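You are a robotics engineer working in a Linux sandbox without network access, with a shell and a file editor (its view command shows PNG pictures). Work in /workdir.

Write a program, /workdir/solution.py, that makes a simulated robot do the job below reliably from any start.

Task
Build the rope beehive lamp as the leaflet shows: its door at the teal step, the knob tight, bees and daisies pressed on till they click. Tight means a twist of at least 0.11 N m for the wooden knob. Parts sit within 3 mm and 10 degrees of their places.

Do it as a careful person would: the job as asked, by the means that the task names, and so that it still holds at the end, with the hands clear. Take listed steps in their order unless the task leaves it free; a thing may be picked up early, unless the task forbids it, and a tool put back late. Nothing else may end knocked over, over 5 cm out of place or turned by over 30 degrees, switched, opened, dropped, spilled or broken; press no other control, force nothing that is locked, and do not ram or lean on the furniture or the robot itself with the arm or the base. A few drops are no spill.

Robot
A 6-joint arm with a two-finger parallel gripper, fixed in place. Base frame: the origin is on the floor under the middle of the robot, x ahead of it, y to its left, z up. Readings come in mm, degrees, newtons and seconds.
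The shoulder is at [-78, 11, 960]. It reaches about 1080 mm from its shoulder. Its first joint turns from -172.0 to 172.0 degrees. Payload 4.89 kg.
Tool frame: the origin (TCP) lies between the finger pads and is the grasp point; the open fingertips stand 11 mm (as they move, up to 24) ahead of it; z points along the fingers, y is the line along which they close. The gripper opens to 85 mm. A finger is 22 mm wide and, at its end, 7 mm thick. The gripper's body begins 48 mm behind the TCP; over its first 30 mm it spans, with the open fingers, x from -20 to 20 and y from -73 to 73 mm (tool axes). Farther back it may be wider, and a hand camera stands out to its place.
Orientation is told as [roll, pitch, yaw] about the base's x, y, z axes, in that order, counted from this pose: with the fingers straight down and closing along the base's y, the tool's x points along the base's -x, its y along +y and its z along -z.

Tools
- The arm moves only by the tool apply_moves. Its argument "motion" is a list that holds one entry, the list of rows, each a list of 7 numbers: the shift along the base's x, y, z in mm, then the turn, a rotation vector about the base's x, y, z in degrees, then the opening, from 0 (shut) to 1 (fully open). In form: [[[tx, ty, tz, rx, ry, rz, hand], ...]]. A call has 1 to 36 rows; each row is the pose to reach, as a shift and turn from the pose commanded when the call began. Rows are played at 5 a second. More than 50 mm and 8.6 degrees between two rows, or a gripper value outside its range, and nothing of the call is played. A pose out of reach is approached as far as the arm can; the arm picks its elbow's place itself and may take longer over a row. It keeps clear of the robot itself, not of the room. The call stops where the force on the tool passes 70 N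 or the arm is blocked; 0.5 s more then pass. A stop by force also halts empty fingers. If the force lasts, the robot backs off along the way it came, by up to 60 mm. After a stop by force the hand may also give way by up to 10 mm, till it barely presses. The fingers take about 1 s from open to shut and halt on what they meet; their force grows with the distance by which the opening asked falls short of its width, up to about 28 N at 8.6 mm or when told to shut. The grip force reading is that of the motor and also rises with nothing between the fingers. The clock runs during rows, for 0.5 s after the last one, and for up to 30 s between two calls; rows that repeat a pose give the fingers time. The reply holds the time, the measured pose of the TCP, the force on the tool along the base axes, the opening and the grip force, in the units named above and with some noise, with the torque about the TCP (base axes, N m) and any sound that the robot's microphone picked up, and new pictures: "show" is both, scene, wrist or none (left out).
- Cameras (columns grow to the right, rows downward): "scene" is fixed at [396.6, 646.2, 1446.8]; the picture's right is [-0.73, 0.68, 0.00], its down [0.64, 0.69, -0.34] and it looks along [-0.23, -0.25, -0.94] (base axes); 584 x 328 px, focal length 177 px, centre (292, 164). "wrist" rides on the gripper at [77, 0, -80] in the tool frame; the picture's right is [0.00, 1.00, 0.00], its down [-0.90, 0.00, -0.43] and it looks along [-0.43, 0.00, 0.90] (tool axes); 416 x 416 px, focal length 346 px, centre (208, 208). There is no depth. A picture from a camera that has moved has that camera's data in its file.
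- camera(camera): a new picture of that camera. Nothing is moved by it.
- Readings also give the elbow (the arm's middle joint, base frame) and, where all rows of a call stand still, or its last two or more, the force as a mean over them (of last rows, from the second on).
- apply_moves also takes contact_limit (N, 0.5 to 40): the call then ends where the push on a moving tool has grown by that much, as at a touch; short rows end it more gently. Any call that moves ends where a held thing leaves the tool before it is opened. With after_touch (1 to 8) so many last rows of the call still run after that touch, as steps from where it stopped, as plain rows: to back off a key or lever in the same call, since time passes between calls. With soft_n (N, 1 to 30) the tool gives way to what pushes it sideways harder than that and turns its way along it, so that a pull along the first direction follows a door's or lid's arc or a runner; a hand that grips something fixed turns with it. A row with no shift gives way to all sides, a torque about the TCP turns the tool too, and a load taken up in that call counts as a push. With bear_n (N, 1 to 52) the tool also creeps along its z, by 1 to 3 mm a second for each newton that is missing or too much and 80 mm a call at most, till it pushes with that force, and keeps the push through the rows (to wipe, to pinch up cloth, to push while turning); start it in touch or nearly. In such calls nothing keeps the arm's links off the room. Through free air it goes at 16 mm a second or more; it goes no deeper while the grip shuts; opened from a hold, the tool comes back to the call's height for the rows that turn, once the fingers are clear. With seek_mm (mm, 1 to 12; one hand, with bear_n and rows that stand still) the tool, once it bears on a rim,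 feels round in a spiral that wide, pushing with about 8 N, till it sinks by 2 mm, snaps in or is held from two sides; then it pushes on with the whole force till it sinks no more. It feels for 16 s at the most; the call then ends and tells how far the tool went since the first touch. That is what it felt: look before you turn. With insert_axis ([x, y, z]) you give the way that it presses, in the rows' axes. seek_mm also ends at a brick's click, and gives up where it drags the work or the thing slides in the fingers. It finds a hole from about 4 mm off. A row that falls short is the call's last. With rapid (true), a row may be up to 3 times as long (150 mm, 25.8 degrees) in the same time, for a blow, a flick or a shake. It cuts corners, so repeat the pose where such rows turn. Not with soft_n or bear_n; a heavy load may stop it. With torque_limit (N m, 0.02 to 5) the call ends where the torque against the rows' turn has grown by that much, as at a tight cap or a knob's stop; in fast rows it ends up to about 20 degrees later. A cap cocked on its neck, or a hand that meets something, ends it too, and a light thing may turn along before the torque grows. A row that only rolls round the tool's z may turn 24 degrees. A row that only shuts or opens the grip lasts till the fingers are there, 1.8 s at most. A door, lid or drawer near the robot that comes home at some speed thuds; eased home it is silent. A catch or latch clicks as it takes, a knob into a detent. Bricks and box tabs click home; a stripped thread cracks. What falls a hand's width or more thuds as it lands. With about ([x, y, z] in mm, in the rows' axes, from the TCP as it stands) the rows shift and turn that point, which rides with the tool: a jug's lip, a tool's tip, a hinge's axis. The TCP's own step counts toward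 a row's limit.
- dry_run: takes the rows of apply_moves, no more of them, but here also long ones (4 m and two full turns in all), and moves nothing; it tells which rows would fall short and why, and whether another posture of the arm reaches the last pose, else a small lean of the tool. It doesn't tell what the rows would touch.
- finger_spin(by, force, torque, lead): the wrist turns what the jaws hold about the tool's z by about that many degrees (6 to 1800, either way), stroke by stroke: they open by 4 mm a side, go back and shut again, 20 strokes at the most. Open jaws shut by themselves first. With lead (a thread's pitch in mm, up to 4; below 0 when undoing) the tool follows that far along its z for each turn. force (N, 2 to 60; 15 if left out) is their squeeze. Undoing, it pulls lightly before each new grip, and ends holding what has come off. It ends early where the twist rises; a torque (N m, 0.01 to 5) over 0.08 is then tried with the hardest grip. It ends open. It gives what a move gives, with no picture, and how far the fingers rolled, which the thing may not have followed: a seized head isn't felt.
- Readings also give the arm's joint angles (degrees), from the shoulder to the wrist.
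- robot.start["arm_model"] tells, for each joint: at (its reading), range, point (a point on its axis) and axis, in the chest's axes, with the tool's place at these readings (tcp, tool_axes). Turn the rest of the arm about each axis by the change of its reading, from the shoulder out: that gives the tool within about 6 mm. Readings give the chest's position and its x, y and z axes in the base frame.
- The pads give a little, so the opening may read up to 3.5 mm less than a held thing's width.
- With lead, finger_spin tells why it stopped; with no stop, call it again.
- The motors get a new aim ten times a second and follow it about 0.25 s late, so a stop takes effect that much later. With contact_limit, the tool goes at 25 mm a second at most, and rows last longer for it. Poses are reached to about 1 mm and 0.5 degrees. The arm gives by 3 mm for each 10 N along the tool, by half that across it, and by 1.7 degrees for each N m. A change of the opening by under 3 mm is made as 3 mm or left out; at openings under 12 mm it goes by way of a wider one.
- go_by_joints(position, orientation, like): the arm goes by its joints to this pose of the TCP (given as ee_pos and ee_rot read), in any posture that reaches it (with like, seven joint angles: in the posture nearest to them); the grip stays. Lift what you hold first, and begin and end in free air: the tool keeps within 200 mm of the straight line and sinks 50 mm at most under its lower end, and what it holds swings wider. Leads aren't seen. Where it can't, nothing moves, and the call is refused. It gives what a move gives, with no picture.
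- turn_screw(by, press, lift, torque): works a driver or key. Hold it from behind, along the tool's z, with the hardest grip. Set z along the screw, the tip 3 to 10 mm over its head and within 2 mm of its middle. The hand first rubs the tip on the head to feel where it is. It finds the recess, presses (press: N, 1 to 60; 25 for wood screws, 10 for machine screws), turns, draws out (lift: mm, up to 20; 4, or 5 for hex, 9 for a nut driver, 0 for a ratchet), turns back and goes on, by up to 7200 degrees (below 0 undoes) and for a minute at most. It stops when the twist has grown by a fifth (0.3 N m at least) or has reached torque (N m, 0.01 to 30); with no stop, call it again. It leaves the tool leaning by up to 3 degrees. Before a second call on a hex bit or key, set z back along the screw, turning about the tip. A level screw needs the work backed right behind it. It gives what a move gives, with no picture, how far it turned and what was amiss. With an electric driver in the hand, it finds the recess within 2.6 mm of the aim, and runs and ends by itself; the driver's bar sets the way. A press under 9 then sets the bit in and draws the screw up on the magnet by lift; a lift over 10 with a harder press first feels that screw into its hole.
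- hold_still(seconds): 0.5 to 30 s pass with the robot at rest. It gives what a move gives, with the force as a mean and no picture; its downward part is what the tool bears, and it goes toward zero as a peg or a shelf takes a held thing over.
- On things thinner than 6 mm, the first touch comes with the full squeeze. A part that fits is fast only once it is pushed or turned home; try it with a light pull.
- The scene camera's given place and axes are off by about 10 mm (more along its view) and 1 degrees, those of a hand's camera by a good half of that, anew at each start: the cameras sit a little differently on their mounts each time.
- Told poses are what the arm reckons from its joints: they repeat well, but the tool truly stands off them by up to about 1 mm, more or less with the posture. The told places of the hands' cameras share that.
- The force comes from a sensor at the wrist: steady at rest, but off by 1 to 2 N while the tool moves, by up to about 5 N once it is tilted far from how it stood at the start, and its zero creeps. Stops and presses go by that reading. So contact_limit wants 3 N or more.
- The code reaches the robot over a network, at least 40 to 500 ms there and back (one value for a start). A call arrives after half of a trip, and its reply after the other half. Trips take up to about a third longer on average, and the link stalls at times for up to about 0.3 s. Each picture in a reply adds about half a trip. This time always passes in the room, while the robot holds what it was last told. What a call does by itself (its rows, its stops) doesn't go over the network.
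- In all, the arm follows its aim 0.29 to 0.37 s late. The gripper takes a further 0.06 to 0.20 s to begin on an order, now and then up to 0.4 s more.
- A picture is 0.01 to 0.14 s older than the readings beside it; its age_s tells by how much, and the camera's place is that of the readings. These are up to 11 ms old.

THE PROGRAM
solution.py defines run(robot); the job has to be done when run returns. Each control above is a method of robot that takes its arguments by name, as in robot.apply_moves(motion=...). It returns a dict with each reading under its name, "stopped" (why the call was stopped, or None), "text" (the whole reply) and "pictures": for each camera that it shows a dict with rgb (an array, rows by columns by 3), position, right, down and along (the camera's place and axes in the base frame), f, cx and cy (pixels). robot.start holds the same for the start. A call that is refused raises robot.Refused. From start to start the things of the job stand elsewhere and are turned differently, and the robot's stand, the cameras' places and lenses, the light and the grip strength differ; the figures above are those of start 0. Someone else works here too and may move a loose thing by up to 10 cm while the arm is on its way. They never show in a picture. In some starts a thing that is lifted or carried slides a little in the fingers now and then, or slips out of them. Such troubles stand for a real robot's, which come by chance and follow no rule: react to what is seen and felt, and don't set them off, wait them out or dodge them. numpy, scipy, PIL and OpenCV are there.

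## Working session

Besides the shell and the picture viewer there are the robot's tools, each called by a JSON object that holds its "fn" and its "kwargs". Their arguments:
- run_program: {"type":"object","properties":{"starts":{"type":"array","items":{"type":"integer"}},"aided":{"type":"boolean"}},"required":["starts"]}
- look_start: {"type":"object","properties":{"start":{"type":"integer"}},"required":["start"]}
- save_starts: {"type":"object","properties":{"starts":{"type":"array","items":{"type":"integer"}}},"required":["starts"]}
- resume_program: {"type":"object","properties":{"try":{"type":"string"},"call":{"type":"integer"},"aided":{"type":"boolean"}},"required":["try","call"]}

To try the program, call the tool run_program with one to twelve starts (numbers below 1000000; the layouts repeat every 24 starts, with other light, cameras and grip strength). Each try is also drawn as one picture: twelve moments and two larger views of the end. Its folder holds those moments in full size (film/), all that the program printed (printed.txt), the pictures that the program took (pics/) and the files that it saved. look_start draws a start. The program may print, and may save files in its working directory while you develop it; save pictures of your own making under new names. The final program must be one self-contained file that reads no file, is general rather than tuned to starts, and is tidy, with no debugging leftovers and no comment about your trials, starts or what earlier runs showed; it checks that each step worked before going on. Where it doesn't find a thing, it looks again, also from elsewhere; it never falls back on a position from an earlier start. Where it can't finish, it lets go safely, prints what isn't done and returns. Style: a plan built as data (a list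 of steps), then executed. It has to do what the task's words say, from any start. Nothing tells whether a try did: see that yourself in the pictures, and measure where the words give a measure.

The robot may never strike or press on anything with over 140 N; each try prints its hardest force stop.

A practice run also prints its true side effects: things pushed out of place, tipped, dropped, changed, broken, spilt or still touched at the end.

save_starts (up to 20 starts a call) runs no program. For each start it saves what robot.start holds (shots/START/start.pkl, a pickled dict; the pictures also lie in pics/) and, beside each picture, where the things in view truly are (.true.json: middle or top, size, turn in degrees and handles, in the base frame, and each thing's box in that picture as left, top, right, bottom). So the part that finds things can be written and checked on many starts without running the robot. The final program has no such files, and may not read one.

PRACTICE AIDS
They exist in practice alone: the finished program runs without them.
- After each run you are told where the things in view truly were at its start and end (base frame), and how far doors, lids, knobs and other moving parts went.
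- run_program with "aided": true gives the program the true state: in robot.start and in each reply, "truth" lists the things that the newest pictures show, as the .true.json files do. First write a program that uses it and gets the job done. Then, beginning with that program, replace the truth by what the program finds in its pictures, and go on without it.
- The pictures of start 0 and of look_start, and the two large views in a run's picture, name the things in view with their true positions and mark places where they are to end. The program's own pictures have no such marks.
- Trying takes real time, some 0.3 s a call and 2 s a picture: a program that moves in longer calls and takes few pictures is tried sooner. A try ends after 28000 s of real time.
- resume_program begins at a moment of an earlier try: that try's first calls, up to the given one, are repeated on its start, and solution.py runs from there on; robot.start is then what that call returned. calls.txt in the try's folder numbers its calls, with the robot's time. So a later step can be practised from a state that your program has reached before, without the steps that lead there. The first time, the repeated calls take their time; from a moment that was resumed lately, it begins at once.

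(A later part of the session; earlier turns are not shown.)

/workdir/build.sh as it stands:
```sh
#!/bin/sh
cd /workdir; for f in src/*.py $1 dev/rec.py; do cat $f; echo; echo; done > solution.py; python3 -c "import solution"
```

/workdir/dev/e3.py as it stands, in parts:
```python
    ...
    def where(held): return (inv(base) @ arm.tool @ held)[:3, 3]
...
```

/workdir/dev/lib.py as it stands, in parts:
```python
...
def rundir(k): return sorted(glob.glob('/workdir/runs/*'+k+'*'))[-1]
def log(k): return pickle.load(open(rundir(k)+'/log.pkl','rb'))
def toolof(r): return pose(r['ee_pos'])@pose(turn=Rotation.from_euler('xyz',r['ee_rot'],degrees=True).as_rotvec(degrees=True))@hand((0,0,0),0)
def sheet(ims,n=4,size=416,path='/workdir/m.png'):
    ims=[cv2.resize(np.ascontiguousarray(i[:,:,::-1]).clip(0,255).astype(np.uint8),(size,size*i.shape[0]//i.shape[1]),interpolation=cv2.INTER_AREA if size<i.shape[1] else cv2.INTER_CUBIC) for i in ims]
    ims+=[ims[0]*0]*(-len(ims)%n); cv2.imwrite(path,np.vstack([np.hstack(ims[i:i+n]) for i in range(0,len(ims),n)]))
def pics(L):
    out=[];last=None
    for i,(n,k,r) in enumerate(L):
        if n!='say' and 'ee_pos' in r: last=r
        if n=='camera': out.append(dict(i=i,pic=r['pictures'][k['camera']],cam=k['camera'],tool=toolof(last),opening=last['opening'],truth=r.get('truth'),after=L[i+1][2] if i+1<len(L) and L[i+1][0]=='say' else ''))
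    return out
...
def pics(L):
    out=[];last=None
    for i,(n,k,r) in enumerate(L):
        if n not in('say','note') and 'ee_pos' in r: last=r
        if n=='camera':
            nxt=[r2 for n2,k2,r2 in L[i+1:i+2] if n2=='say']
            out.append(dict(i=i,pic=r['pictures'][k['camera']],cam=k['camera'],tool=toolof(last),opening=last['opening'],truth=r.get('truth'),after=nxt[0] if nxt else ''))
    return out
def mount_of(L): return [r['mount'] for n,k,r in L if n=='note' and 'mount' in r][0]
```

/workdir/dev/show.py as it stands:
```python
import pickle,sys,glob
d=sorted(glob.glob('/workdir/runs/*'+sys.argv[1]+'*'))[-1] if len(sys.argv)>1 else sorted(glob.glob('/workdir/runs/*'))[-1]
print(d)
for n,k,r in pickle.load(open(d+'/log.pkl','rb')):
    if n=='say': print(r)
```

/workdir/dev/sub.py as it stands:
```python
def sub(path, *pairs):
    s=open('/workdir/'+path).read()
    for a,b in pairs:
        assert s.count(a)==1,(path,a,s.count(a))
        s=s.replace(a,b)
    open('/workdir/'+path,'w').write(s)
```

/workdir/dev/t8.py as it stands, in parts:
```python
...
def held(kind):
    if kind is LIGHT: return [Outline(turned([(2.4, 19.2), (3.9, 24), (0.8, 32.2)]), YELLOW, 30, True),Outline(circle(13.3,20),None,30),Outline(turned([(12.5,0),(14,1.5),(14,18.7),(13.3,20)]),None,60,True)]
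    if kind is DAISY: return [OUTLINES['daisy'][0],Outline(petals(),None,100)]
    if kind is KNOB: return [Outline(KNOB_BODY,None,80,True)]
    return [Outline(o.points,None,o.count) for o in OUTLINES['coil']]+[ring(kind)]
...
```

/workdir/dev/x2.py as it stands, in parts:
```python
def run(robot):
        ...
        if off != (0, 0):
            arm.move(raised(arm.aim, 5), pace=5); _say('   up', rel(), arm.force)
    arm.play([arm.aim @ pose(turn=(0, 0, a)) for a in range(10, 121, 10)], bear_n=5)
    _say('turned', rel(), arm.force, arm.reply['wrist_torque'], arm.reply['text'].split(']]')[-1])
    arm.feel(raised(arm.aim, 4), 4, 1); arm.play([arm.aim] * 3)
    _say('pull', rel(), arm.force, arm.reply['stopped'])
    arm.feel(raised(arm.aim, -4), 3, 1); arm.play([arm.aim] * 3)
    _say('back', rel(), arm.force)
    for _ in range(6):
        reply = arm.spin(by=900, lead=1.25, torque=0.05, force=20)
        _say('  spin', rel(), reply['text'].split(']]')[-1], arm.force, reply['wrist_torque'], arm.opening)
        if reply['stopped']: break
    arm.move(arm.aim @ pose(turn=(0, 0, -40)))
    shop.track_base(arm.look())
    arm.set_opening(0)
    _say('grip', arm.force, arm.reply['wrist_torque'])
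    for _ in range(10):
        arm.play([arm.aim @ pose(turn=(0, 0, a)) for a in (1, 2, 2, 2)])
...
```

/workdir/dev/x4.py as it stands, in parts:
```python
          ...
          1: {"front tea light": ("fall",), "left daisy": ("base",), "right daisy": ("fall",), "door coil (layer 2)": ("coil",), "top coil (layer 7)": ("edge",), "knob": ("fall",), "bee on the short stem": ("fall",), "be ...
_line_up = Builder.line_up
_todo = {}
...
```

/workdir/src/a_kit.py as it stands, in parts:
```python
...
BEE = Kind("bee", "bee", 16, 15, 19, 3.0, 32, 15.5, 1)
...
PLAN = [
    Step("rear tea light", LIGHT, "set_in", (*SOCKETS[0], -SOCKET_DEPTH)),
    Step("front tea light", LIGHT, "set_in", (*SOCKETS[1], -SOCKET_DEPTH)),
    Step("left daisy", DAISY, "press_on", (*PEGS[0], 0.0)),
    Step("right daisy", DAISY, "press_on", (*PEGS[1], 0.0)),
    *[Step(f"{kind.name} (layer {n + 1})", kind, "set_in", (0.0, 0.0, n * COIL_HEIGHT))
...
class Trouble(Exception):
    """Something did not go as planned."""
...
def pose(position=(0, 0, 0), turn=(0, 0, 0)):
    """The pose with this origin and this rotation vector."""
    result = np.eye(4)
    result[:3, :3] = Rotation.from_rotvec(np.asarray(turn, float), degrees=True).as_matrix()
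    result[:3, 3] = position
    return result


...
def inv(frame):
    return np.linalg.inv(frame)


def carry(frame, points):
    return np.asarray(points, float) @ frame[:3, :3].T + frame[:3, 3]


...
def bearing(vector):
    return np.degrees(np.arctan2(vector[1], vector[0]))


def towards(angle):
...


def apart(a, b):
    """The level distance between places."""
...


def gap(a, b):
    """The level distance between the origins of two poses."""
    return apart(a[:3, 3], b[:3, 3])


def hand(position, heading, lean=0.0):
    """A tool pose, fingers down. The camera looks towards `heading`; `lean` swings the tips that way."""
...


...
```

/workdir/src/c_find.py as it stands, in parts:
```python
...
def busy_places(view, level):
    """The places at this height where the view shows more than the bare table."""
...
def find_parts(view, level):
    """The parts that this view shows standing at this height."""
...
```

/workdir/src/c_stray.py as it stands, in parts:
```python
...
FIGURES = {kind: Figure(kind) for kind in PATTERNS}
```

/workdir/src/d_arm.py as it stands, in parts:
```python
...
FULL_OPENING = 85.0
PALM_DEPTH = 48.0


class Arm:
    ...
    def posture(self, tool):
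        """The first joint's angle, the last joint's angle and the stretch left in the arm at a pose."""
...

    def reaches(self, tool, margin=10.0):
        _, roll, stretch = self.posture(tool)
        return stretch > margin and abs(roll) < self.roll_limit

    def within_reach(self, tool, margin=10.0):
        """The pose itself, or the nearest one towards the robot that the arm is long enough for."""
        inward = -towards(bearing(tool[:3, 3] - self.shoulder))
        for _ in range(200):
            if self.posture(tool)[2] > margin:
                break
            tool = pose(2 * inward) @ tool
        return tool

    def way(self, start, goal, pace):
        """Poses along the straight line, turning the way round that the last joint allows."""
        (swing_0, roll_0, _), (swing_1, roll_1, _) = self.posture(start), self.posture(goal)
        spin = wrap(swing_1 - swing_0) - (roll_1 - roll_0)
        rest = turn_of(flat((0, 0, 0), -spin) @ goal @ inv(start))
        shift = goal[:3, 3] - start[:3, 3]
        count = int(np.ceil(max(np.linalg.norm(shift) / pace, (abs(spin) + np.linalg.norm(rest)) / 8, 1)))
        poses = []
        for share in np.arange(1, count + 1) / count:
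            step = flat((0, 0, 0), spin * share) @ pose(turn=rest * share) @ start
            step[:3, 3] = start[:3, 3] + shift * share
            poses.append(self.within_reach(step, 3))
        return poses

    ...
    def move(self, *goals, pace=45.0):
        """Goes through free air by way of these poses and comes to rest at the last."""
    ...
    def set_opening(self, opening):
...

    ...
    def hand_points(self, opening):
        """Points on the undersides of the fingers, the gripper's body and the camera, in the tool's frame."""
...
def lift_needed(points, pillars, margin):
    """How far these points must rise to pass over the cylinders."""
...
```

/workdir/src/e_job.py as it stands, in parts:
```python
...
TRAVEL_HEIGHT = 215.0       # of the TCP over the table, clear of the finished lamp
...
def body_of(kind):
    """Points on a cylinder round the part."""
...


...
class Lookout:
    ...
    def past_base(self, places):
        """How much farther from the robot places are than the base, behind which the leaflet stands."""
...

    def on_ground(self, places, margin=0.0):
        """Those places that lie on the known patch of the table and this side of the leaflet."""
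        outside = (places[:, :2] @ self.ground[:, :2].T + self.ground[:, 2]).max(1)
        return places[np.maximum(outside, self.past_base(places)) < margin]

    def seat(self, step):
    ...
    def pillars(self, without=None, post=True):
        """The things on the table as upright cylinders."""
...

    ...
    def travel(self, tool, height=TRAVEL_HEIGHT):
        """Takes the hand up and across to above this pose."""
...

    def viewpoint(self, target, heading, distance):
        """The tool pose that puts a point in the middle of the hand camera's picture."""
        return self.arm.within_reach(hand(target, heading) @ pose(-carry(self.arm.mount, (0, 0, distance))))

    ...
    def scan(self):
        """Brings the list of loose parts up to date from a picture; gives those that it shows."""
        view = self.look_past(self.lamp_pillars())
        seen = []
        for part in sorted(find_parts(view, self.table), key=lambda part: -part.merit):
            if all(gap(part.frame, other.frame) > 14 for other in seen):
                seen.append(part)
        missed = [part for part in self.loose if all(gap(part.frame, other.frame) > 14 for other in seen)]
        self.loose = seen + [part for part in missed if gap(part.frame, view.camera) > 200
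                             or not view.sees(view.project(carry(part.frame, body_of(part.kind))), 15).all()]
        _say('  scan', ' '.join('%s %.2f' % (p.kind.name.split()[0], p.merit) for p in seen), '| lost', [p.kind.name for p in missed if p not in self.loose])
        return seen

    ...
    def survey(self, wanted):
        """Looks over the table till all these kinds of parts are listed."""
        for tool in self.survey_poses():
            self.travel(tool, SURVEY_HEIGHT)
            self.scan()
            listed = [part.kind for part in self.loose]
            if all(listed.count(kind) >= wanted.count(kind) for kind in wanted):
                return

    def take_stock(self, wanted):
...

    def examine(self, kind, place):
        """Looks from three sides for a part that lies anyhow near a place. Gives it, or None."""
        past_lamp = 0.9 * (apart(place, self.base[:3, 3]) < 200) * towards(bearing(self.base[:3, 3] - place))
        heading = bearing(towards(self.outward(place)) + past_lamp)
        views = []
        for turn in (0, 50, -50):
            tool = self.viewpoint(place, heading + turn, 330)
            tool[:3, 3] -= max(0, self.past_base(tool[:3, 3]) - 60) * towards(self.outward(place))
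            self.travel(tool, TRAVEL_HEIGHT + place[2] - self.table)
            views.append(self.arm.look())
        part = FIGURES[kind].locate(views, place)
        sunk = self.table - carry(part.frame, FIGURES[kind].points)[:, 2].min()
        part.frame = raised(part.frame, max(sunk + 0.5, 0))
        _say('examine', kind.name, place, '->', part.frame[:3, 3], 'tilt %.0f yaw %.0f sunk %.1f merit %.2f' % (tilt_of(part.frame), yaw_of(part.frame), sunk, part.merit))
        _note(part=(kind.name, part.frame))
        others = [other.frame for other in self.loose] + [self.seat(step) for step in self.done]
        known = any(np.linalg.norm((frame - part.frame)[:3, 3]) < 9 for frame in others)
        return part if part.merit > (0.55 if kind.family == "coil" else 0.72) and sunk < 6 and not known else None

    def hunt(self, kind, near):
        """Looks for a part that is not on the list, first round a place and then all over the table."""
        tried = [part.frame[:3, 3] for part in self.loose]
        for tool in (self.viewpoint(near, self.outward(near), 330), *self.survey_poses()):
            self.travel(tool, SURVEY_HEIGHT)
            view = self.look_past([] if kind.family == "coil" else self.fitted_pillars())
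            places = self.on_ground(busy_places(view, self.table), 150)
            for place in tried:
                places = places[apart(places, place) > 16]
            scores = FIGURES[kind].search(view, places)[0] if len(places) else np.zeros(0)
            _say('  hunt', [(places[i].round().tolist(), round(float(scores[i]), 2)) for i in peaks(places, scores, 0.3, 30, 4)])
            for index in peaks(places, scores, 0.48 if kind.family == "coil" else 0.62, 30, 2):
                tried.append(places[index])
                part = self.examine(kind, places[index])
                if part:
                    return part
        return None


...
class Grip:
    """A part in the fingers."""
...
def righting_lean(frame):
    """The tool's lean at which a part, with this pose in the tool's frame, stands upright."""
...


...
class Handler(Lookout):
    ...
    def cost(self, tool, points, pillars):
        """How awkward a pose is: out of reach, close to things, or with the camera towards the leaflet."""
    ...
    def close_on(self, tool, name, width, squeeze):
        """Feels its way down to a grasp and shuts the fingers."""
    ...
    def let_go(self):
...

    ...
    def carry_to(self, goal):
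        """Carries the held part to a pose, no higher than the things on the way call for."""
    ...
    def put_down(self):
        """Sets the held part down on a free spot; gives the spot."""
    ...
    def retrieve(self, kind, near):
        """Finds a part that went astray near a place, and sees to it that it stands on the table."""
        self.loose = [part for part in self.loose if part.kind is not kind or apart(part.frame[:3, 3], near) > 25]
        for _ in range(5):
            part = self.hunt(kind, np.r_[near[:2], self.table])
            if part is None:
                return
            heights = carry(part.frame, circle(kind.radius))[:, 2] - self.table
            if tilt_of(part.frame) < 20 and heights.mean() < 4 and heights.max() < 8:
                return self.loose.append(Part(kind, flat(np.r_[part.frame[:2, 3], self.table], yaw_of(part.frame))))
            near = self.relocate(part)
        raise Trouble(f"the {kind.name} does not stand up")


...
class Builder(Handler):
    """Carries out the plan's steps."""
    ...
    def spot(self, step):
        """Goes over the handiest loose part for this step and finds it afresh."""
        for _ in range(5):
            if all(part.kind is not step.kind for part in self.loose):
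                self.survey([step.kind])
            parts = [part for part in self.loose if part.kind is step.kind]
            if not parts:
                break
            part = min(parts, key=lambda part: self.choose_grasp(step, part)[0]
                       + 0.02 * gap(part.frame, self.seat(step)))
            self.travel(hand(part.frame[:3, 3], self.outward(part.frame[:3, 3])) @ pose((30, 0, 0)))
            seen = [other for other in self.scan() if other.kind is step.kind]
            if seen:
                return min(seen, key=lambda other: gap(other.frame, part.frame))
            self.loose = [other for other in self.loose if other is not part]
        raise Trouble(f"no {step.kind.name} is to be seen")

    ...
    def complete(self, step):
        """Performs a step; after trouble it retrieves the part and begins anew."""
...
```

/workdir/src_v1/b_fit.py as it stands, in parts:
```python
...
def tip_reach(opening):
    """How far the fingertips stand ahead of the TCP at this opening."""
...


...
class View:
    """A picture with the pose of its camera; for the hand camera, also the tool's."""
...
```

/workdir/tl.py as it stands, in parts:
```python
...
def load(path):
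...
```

View /workdir/runs/018_start11/film.png

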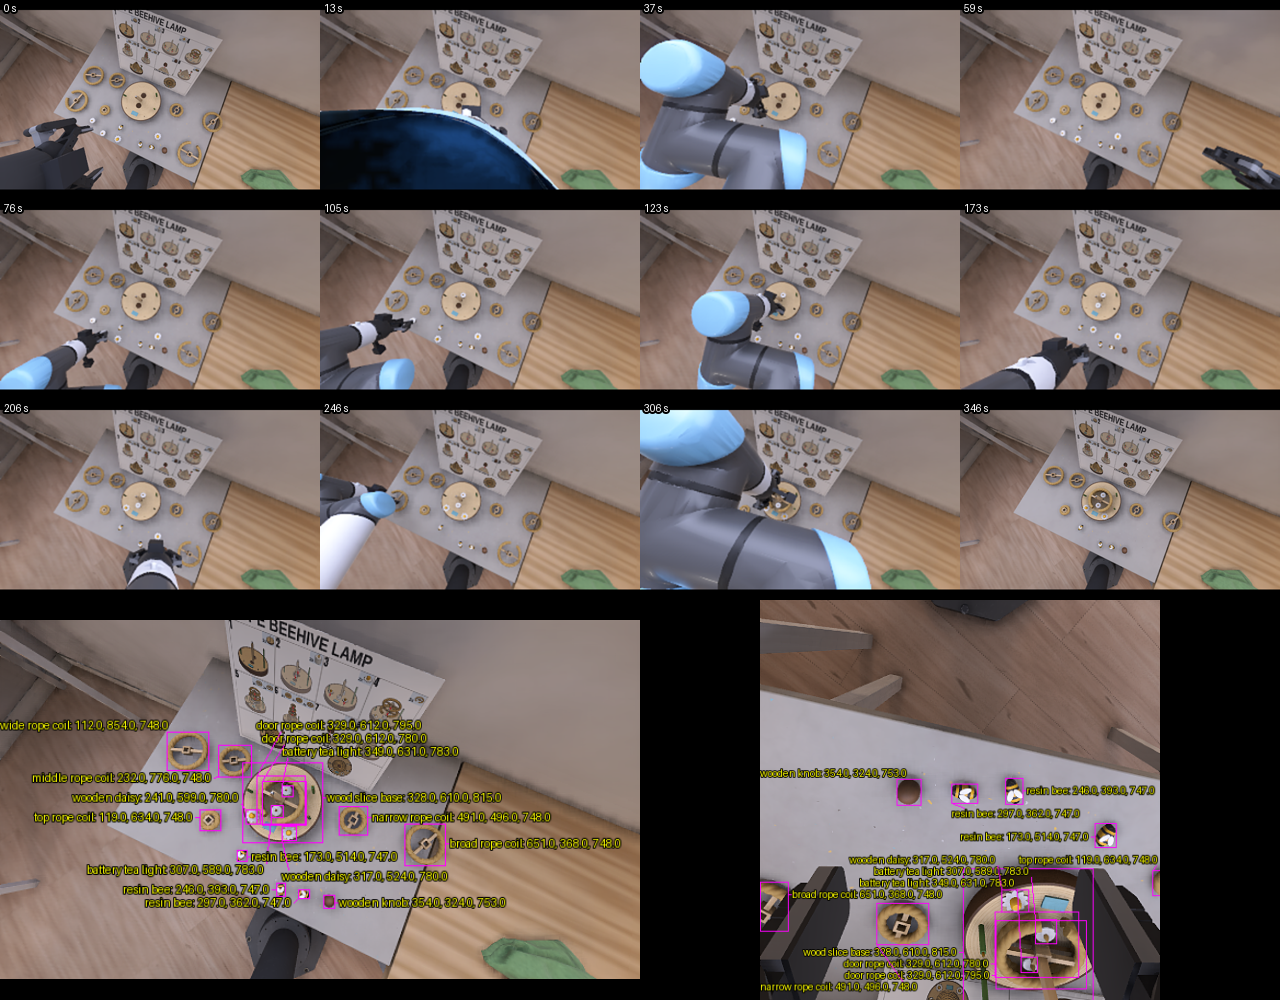

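```bash
cd /workdir && python3 - <<'EOF'
import sys; sys.path.insert(0,'dev')
from lib import *
L=log('018_start11'); P=pics(L); M=mount_of(L)
Q=[p for p in P if p['after'].startswith('  scan')]
sel=[Q[2]]+[p for p in Q if 'door 1.42' in p['after']]+Q[-5:-4]+Q[-6:-5]
for p in sel:
    v=View(p['pic'],p['tool'],M,p['opening']); print(p['after'],[(q.kind.name,q.frame[:2,3].round(),round(q.merit,2)) for q in find_parts(v,739.8) if q.kind.family=='coil'])
sheet([np.asarray(p['pic']['rgb']) for p in sel],4,400)
EOF
```

```text
  scan tea 1.84 top 1.81 door 1.79 bee 1.76 tea 1.75 wide 1.70 middle 1.69 | lost [] [('top coil', array([119., 635.]), np.float64(1.81)), ('door coil', array([-15., 741.]), np.float64(1.79)), ('middle coil', array([232., 776.]), np.float64(1.69)), ('wide coil', array([112., 855.]), np.float64(1.69))]
  scan door 1.81 door 1.42 | lost [] [('door coil', array([-15., 740.]), np.float64(1.81)), ('door coil', array([112., 854.]), np.float64(1.42))]
  scan top 1.82 bee 1.76 | lost [] [('top coil', array([119., 634.]), np.float64(1.82))]
  scan bee 1.88 bee 1.79 top 1.70 | lost [] [('top coil', array([119., 634.]), np.float64(1.7))]
```

View /workdir/m.png

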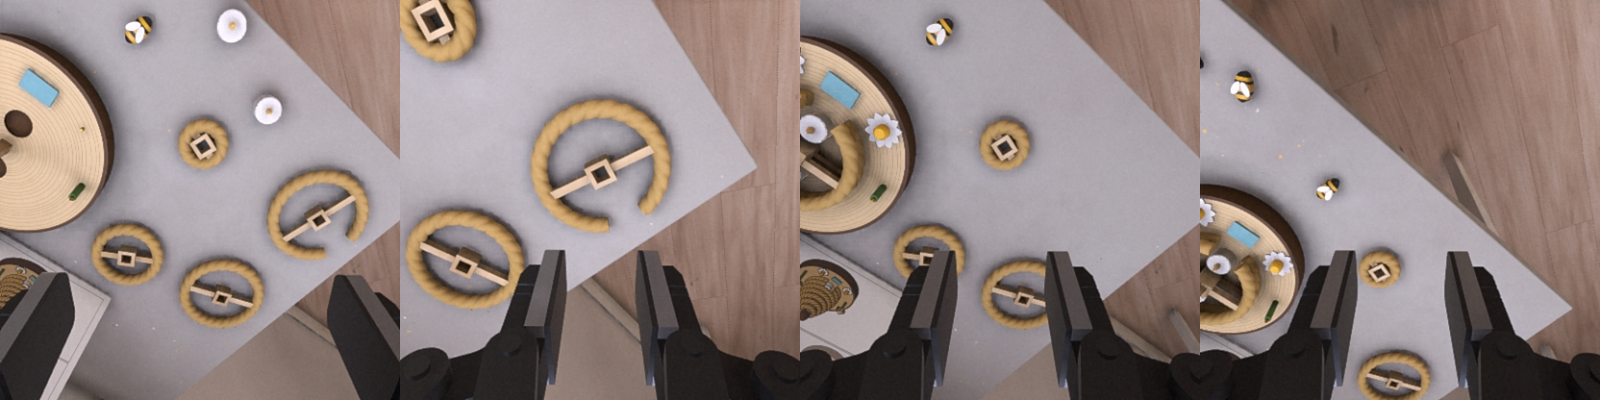

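```bash
cd /workdir && python3 - <<'EOF'
import sys; sys.path.insert(0,'dev')
from sub import sub
sub('src/d_arm.py',
('''PALM_DEPTH = 48.0
''','''PALM_DEPTH = 48.0
INNER_RADIUS = ((50, 340), (300, 400))      # heights of the wrist over the shoulder, and how near it may come there
'''),
('''    def reaches(self, tool, margin=10.0):
        _, roll, stretch = self.posture(tool)
        return stretch > margin and abs(roll) < self.roll_limit

    def within_reach(self, tool, margin=10.0):
        """The pose itself, or the nearest one towards the robot that the arm is long enough for."""
        inward = -towards(bearing(tool[:3, 3] - self.shoulder))
        for _ in range(200):
            if self.posture(tool)[2] > margin:
                break
            tool = pose(2 * inward) @ tool
        return tool
''','''    def crowding(self, tool):
        """How much too near the robot a pose is for the elbow to keep clear of the body."""
        wrist = self.wrist(tool) - self.shoulder
        return max(0.0, np.interp(wrist[2], *INNER_RADIUS) - np.hypot(*wrist[:2]))

    def reaches(self, tool, margin=10.0):
        _, roll, stretch = self.posture(tool)
        return stretch > margin and abs(roll) < self.roll_limit and not self.crowding(tool)

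    def within_reach(self, tool, margin=10.0):
        """The pose itself, or the nearest one that is neither too near the robot nor too far from it."""
        outward = towards(bearing(self.wrist(tool) - self.shoulder))
        tool = pose(self.crowding(tool) * outward) @ tool
        for _ in range(200):
            if self.posture(tool)[2] > margin:
                break
            tool = pose(-2 * outward) @ tool
        return tool
'''),
('''        count = int(np.ceil(max(np.linalg.norm(shift) / pace,''','''        nearest = apart(np.linspace(self.wrist(start), self.wrist(goal)), self.shoulder).min()
        pace *= min(1, nearest / INNER_RADIUS[1][1]) ** 2
        count = int(np.ceil(max(np.linalg.norm(shift) / pace,'''),
('''"""Poses along the straight line, turning the way round that the last joint allows."""''','''"""Poses along the straight line as far as it is in reach, turning the way that the last joint allows."""'''),
)
sub('src/e_job.py',
('''            if all(gap(part.frame, other.frame) > 14 for other in seen):
                seen.append(part)
''','''            rivals = [other for other in self.loose if other.kind is not part.kind and other.merit > part.merit]
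            if all(gap(part.frame, other.frame) > 14 for other in seen + rivals):
                seen.append(part)
'''),
('''        """Looks over the table till all these kinds of parts are listed."""
''','''        """Looks over the table till all these kinds of parts are listed."""
        self.open_up()
'''),
('''    def viewpoint(self, target''','''    def open_up(self):
        """Raises the hand and takes the fingers out of the camera's way."""
        self.travel(self.arm.aim)
        self.arm.set_opening(FULL_OPENING)

    def viewpoint(self, target'''),
('''        tried = [part.frame[:3, 3] for part in self.loose]
''','''        tried = [part.frame[:3, 3] for part in self.loose]
        self.open_up()
'''),
('''            seen = [other for other in self.scan() if other.kind is step.kind]
            if seen:
                return min(seen, key=lambda other: gap(other.frame, part.frame))
''','''            for other in self.scan():
                if other.kind is step.kind and gap(other.frame, part.frame) < 25:
                    return other
'''),
("""        for _ in range(5):
            if all(part.kind is not step.kind""","""        for _ in range(6):
            if all(part.kind is not step.kind"""),
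)
EOF
./build.sh; python3 dev/show.py 018_start7 | grep -n -B8 -A22 "TROUBLE wide" | cut -c1-220; python3 dev/show.py 018_start9 | grep -n -B6 -A12 "TROUBLE" | cut -c1-220
```

```text
82-  base [-0.3   0.05 -0.  ] 0.20 0.92
83-  lower [0. 0.] [ 0.19  0.46 25.8 ] [ 0.28  0.04 -0.01]
84-  inspect [-0.1  -0.34 -0.46] [ 0.41 -0.19  0.12] 0.69
85-  scan wide 1.75 | lost []
86-relocate wide coil cost 51 16.0 48 [749.61 614.73 766.93] [ 0.14  0.01 -0.99]
87-  grip 15.6 17.1
88-put [503.1  520.72 739.62] cost -77 lean 0 room 34
89-  carry [749.61 614.73 772.93] [450.25 506.56 791.93] 12 [47, 47, 47, 47, 47, 47, 47, 47, 47, 47, 47, 47, 47, 47, 47, 52, 52]
90:TROUBLE wide coil (layer 3) the part slipped out of the fingers
91-  refind [ 0.38 -0.26 -0.  ] -0.18
92-  base [-0.04 -0.01 -0.  ] 0.09 0.97
93-  hunt []
94-  hunt []
95-  hunt []
96-  hunt []
97-  hunt []
98-  hunt []
99-  hunt []
100-  hunt []
101-  hunt []
102-  hunt []
103-  hunt []
104-  hunt []
105-  hunt []
106-  scan knob 1.95 bee 1.85 bee 1.80 bee 1.77 top 1.66 narrow 1.56 | lost []
107-  scan bee 1.83 bee 1.79 top 1.75 wide 1.55 | lost []
108-  scan wide 1.84 | lost []
109-take wide coil (layer 3) [744.64 600.43 739.62] -68 cost 3.0 lean 0 180.0
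110-  refit [-0.11  0.58  0.  ] 0.14 0.95
111-  grip 22.0 37.5
112-  gripped [ 0.14 -0.18 29.78] [ 0.12  0.21 29.78] 0.50 0.83
89-  scan broad 1.83 narrow 1.70 | lost []
90-take broad coil (layer 4) [690.42 445.06 739.64] 51 cost 1.5 lean 0 180.0
91-  refit [-0.    0.34  0.  ] 0.33 0.95
92-  grip 22.0 29.2
93-  gripped [-0.3   0.47 29.36] [-0.55  0.03 29.36] -0.08 0.74
94-  carry [690.15 445.27 768.49] [399.01 610.18 930.  ] 12 [49, 49, 49, 49, 49, 49, 49, 49, 49, 49, 49, 49, 68, 68, 68, 85, 105, 125, 125, 130, 150, 170, 190, 190, 190, 190, 190]
95:TROUBLE broad coil (layer 4) the part slipped out of the fingers
96-  refind [ 0.34 -0.31 -0.  ] -0.17
97-  base [-0.04  0.01 -0.  ] 0.07 0.97
98-  hunt [([656.0, 427.0, 740.0], 0.86)]
99-examine broad coil [655.93 426.67 739.64] -> [655.93 427.37 739.78] tilt 1 yaw 57 sunk 1.6 merit 0.85
100-  scan knob 1.94 broad 1.83 narrow 1.71 | lost []
101-take broad coil (layer 4) [655.9  427.66 739.64] 57 cost 1.3 lean 0 180.0
102-  refit [0.37 0.26 0.  ] 0.15 0.95
103-  grip 22.0 29.4
104-  gripped [-0.46 -0.08 29.06] [-0.08  0.01 29.06] 0.24 0.74
105-  carry [655.89 428.11 768.49] [398.61 610.14 929.7 ] 12 [49, 49, 49, 49, 49, 49, 49, 49, 49, 49, 49, 49, 49, 68, 68, 68, 85, 105, 125, 130, 150, 170, 190, 190, 190, 190, 190]
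106-  held [0.05 0.05 0.06] [-0.08  0.17 -0.02] 0.76 22.0
107-    shift 0.2 px
--
112-take middle coil (layer 5) [302.77 775.95 739.64] -15 cost 5.2 lean 0 180.0
113-  refit [-0.17  0.43 -0.  ] -0.31 0.97
114-  grip 22.0 29.4
115-  gripped [ 0.24  0.16 28.86] [ 0.11  0.08 28.86] 0.03 0.85
116-  carry [302.71 776.41 768.49] [398.43 610.42 929.5 ] 12 [49, 49, 49, 49, 49, 53, 73, 73, 73, 73, 73, 89, 109, 109, 109, 109, 120, 135, 135, 135, 150, 170, 190, 190, 190, 190, 190]
117-  held [ 0.91 -1.4   0.68] [ 5.38 -2.1  -0.73] 0.42 22.0
118:TROUBLE middle coil (layer 5) the middle coil has shifted in the fingers
119-put [503.45 355.28 739.64] cost -79 lean 0 room 39
120-  carry [398.3  610.38 929.5 ] [503.43 355.42 793.5 ] 12 [190, 190, 190, 190, 190, 170, 150, 135, 115, 95, 75, 56, 56, 56, 56, 56, 56, 54]
121-  down [0.07 0.28 7.1 ] [ 0.1 -0.4  1.1] [25.0, 30.0, 0.0, 112.3, 142.2, 89.7, -110.0]
122-  refind [ 0.12  0.05 -0.  ] -0.06
123-  base [-0.06  0.02 -0.  ] 0.09 0.99
124-  hunt [([503.0, 355.0, 740.0], 0.76)]
125-examine middle coil [502.63 354.92 739.64] -> [502.55 354.82 739.34] tilt 0 yaw 136 sunk -0.5 merit 0.82
126-  scan knob 1.95 middle 1.82 bee 1.81 | lost []
127-take middle coil (layer 5) [503.1  355.52 739.64] -45 cost 1.1 lean 0 180.0
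128-  refit [0.08 0.21 0.  ] -0.32 1.00
129-  grip 22.0 30.2
130-  gripped [-0.01 -0.49 29.46] [-0.15  0.1  29.46] -0.31 0.81
```

```bash
cd /workdir && python3 - <<'EOF'
import sys; sys.path.insert(0,'dev')
from sub import sub
sub('src/e_job.py',
('''    def on_ground(self, places, margin=0.0):
        """Those places that lie on the known patch of the table and this side of the leaflet."""
        outside = (places[:, :2] @ self.ground[:, :2].T + self.ground[:, 2]).max(1)
        return places[np.maximum(outside, self.past_base(places)) < margin]
''','''    def off_ground(self, places):
        """How far places lie outside the known patch of the table."""
        return (places[:, :2] @ self.ground[:, :2].T + self.ground[:, 2]).max(1)

    def on_ground(self, places):
        """Those places that lie on the known patch of the table and this side of the leaflet."""
        return places[np.maximum(self.off_ground(places), self.past_base(places)) < 0]
'''),
('''            tool = self.viewpoint(place, heading + turn, 330)
            tool[:3, 3] -= max(0, self.past_base(tool[:3, 3]) - 60) * towards(self.outward(place))
            self.travel(tool, TRAVEL_HEIGHT + place[2] - self.table)
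''','''            tool = self.viewpoint(place, heading + turn, 330 if self.past_base(place) < 70 else 420)
            self.travel(tool, tool[2, 3] - self.table)
'''),
('''            places = self.on_ground(busy_places(view, self.table), 150)
''','''            places = busy_places(view, self.table)
            places = places[self.off_ground(places) < np.where(self.past_base(places) < 100, 150, 30)]
'''),
)
s=open('dev/x4.py').read()
a=s.index('_PLANS'); b=s.index('_line_up =')
s=s[:a]+'''_PLANS = {0: {"door coil (layer 1)": ("onto",), "broad coil (layer 4)": ("edge",), "knob": ("tip",), "bee on the short stem": ("tip",), "bee on the middle stem": ("base",)},
          1: {"left daisy": ("base",), "right daisy": ("fall",), "door coil (layer 2)": ("coil",), "top coil (layer 7)": ("edge",), "bee on the short stem": ("fall",), "bee on the tall stem": ("fall",)}}
'''+s[b:]
open('dev/x4.py','w').write(s)
EOF
./build.sh dev/x4.py
```

```text
(no output)
```

{"fn": "run_program", "kwargs": {"starts": [7,11], "aided": true}}

```text
start 7: the program ran to its end; ended at 1308 s after 498 calls; force stops 0; side effects: none; picture: runs/020_start7/film.png
truly, at the start (base frame, mm): wood slice base middle [713.0, 250.0, 815.0], turned -90.0 degrees; battery tea light middle [479.0, 389.0, 756.0], turned -9.0 degrees; battery tea light middle [495.0, 111.0, 756.0], turned -127.0 degrees; door rope coil middle [510.0, 559.0, 748.0], turned 46.0 degrees; door rope coil middle [518.0, -121.0, 748.0], turned 133.0 degrees; wide rope coil middle [805.0, 619.0, 748.0], turned -70.0 degrees; broad rope coil middle [834.0, -56.0, 748.0], turned 96.0 degrees; middle rope coil middle [732.0, 449.0, 748.0], turned -66.0 degrees; narrow rope coil middle [698.0,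 47.0, 748.0], turned 84.0 degrees; top rope coil middle [546.0, 406.0, 748.0], turned -97.0 degrees; wooden knob middle [554.0, 91.0, 753.0], turned -137.0 degrees; resin bee middle [566.0, 212.0, 747.0], turned -79.0 degrees; resin bee middle [507.0, 182.0, 747.0], turned 0.0 degrees; resin bee middle [547.0, 41.0, 747.0], turned 180.0 degrees; wooden daisy middle [547.0, 283.0, 747.0], turned -64.0 degrees; wooden daisy middle [733.0, -67.0, 747.0], turned -160.0 degrees
truly, at the end (base frame, mm): wood slice base middle [713.0, 250.0, 815.0], turned -90.0 degrees; battery tea light middle [683.0, 251.0, 783.0], turned -45.0 degrees; battery tea light middle [743.0, 250.0, 783.0], turned 34.0 degrees; door rope coil middle [715.0, 250.0, 795.0], turned -90.0 degrees; door rope coil middle [715.0, 250.0, 780.0], turned -88.0 degrees; wide rope coil middle [713.0, 250.0, 811.0], turned 89.0 degrees; broad rope coil middle [566.0, 256.0, 765.0], turned 86.0 degrees; middle rope coil middle [732.0, 449.0, 748.0], turned -66.0 degrees; narrow rope coil middle [698.0, 47.0, 748.0], turned 84.0 degrees; top rope coil middle [546.0, 406.0, 748.0], turned -97.0 degrees; wooden knob middle [554.0, 91.0, 753.0], turned -137.0 degrees; resin bee middle [564.0, 212.0, 747.0], turned -80.0 degrees; resin bee middle [507.0, 182.0, 747.0], turned 0.0 degrees; resin bee middle [549.0, 41.0, 747.0], turned 175.0 degrees; wooden daisy middle [644.0, 303.0, 780.0], turned -127.0 degrees; wooden daisy middle [644.0, 196.0, 780.0], turned -161.0 degrees
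door coil (layer 1): spoiled on purpose
broad coil (layer 4): spoiled on purpose
broad coil (layer 4): no broad coil is to be seen
broad coil (layer 4): no broad coil is to be seen
broad coil (layer 4): no broad coil is to be seen
broad coil (layer 4): no broad coil is to be seen
Stopped: the broad coil (layer 4) could not be fitted. Not done: broad coil (layer 4), middle coil (layer 5), narrow coil (layer 6), top coil (layer 7), knob, bee on the short stem, bee on the middle stem, bee on the tall stem

start 11: the program ran to its end; ended at 1145 s after 521 calls; force stops 0; side effects: none; picture: runs/020_start11/film.png
truly, at the start (base frame, mm): wood slice base middle [327.0, 610.0, 815.0], turned -45.0 degrees; battery tea light middle [82.0, 519.0, 756.0], turned -118.0 degrees; battery tea light middle [48.0, 601.0, 756.0], turned -152.0 degrees; door rope coil middle [-14.0, 739.0, 748.0], turned -147.0 degrees; door rope coil middle [468.0, 262.0, 748.0], turned 131.0 degrees; wide rope coil middle [112.0, 854.0, 748.0], turned -25.0 degrees; broad rope coil middle [651.0, 368.0, 748.0], turned -162.0 degrees; middle rope coil middle [232.0, 776.0, 748.0], turned -15.0 degrees; narrow rope coil middle [491.0, 496.0, 748.0], turned -142.0 degrees; top rope coil middle [119.0, 634.0, 748.0], turned -62.0 degrees; wooden knob middle [354.0, 324.0, 753.0], turned 29.0 degrees; resin bee middle [173.0, 514.0, 747.0], turned -147.0 degrees; resin bee middle [297.0, 362.0, 747.0], turned -41.0 degrees; resin bee middle [246.0, 393.0, 747.0], turned -105.0 degrees; wooden daisy middle [140.0, 462.0, 747.0], turned -87.0 degrees; wooden daisy middle [345.0, 400.0, 747.0], turned 151.0 degrees
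truly, at the end (base frame, mm): wood slice base middle [327.0, 611.0, 815.0], turned -45.0 degrees; door rope coil middle [328.0, 612.0, 780.0], turned -45.0 degrees; door rope coil middle [328.0, 612.0, 795.0], turned -46.0 degrees; wide rope coil middle [327.0, 610.0, 811.0], turned 135.0 degrees; broad rope coil middle [327.0, 611.0, 826.0], turned -45.0 degrees; middle rope coil middle [327.0, 611.0, 842.0], turned 134.0 degrees; narrow rope coil middle [328.0, 610.0, 857.0], turned -45.0 degrees; top rope coil middle [241.0, 525.0, 765.0], turned -54.0 degrees; wooden knob middle [354.0, 324.0, 753.0], turned 29.0 degrees; resin bee middle [173.0, 514.0, 747.0], turned -147.0 degrees; resin bee middle [297.0, 362.0, 747.0], turned -41.0 degrees; resin bee middle [246.0, 393.0, 747.0], turned -105.0 degrees; wooden daisy middle [241.0, 600.0, 780.0], turned -118.0 degrees; wooden daisy middle [316.0, 524.0, 780.0], turned 170.0 degrees
left daisy: spoiled on purpose
right daisy: spoiled on purpose
door coil (layer 1): the part slipped out of the fingers
door coil (layer 2): the door coil is not where it was
door coil (layer 2): spoiled on purpose
top coil (layer 7): spoiled on purpose
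top coil (layer 7): a move fell short
top coil (layer 7): a move fell short
top coil (layer 7): a move fell short
top coil (layer 7): a move fell short
Stopped: the top coil (layer 7) could not be fitted. Not done: top coil (layer 7), knob, bee on the short stem, bee on the middle stem, bee on the tall stem
```

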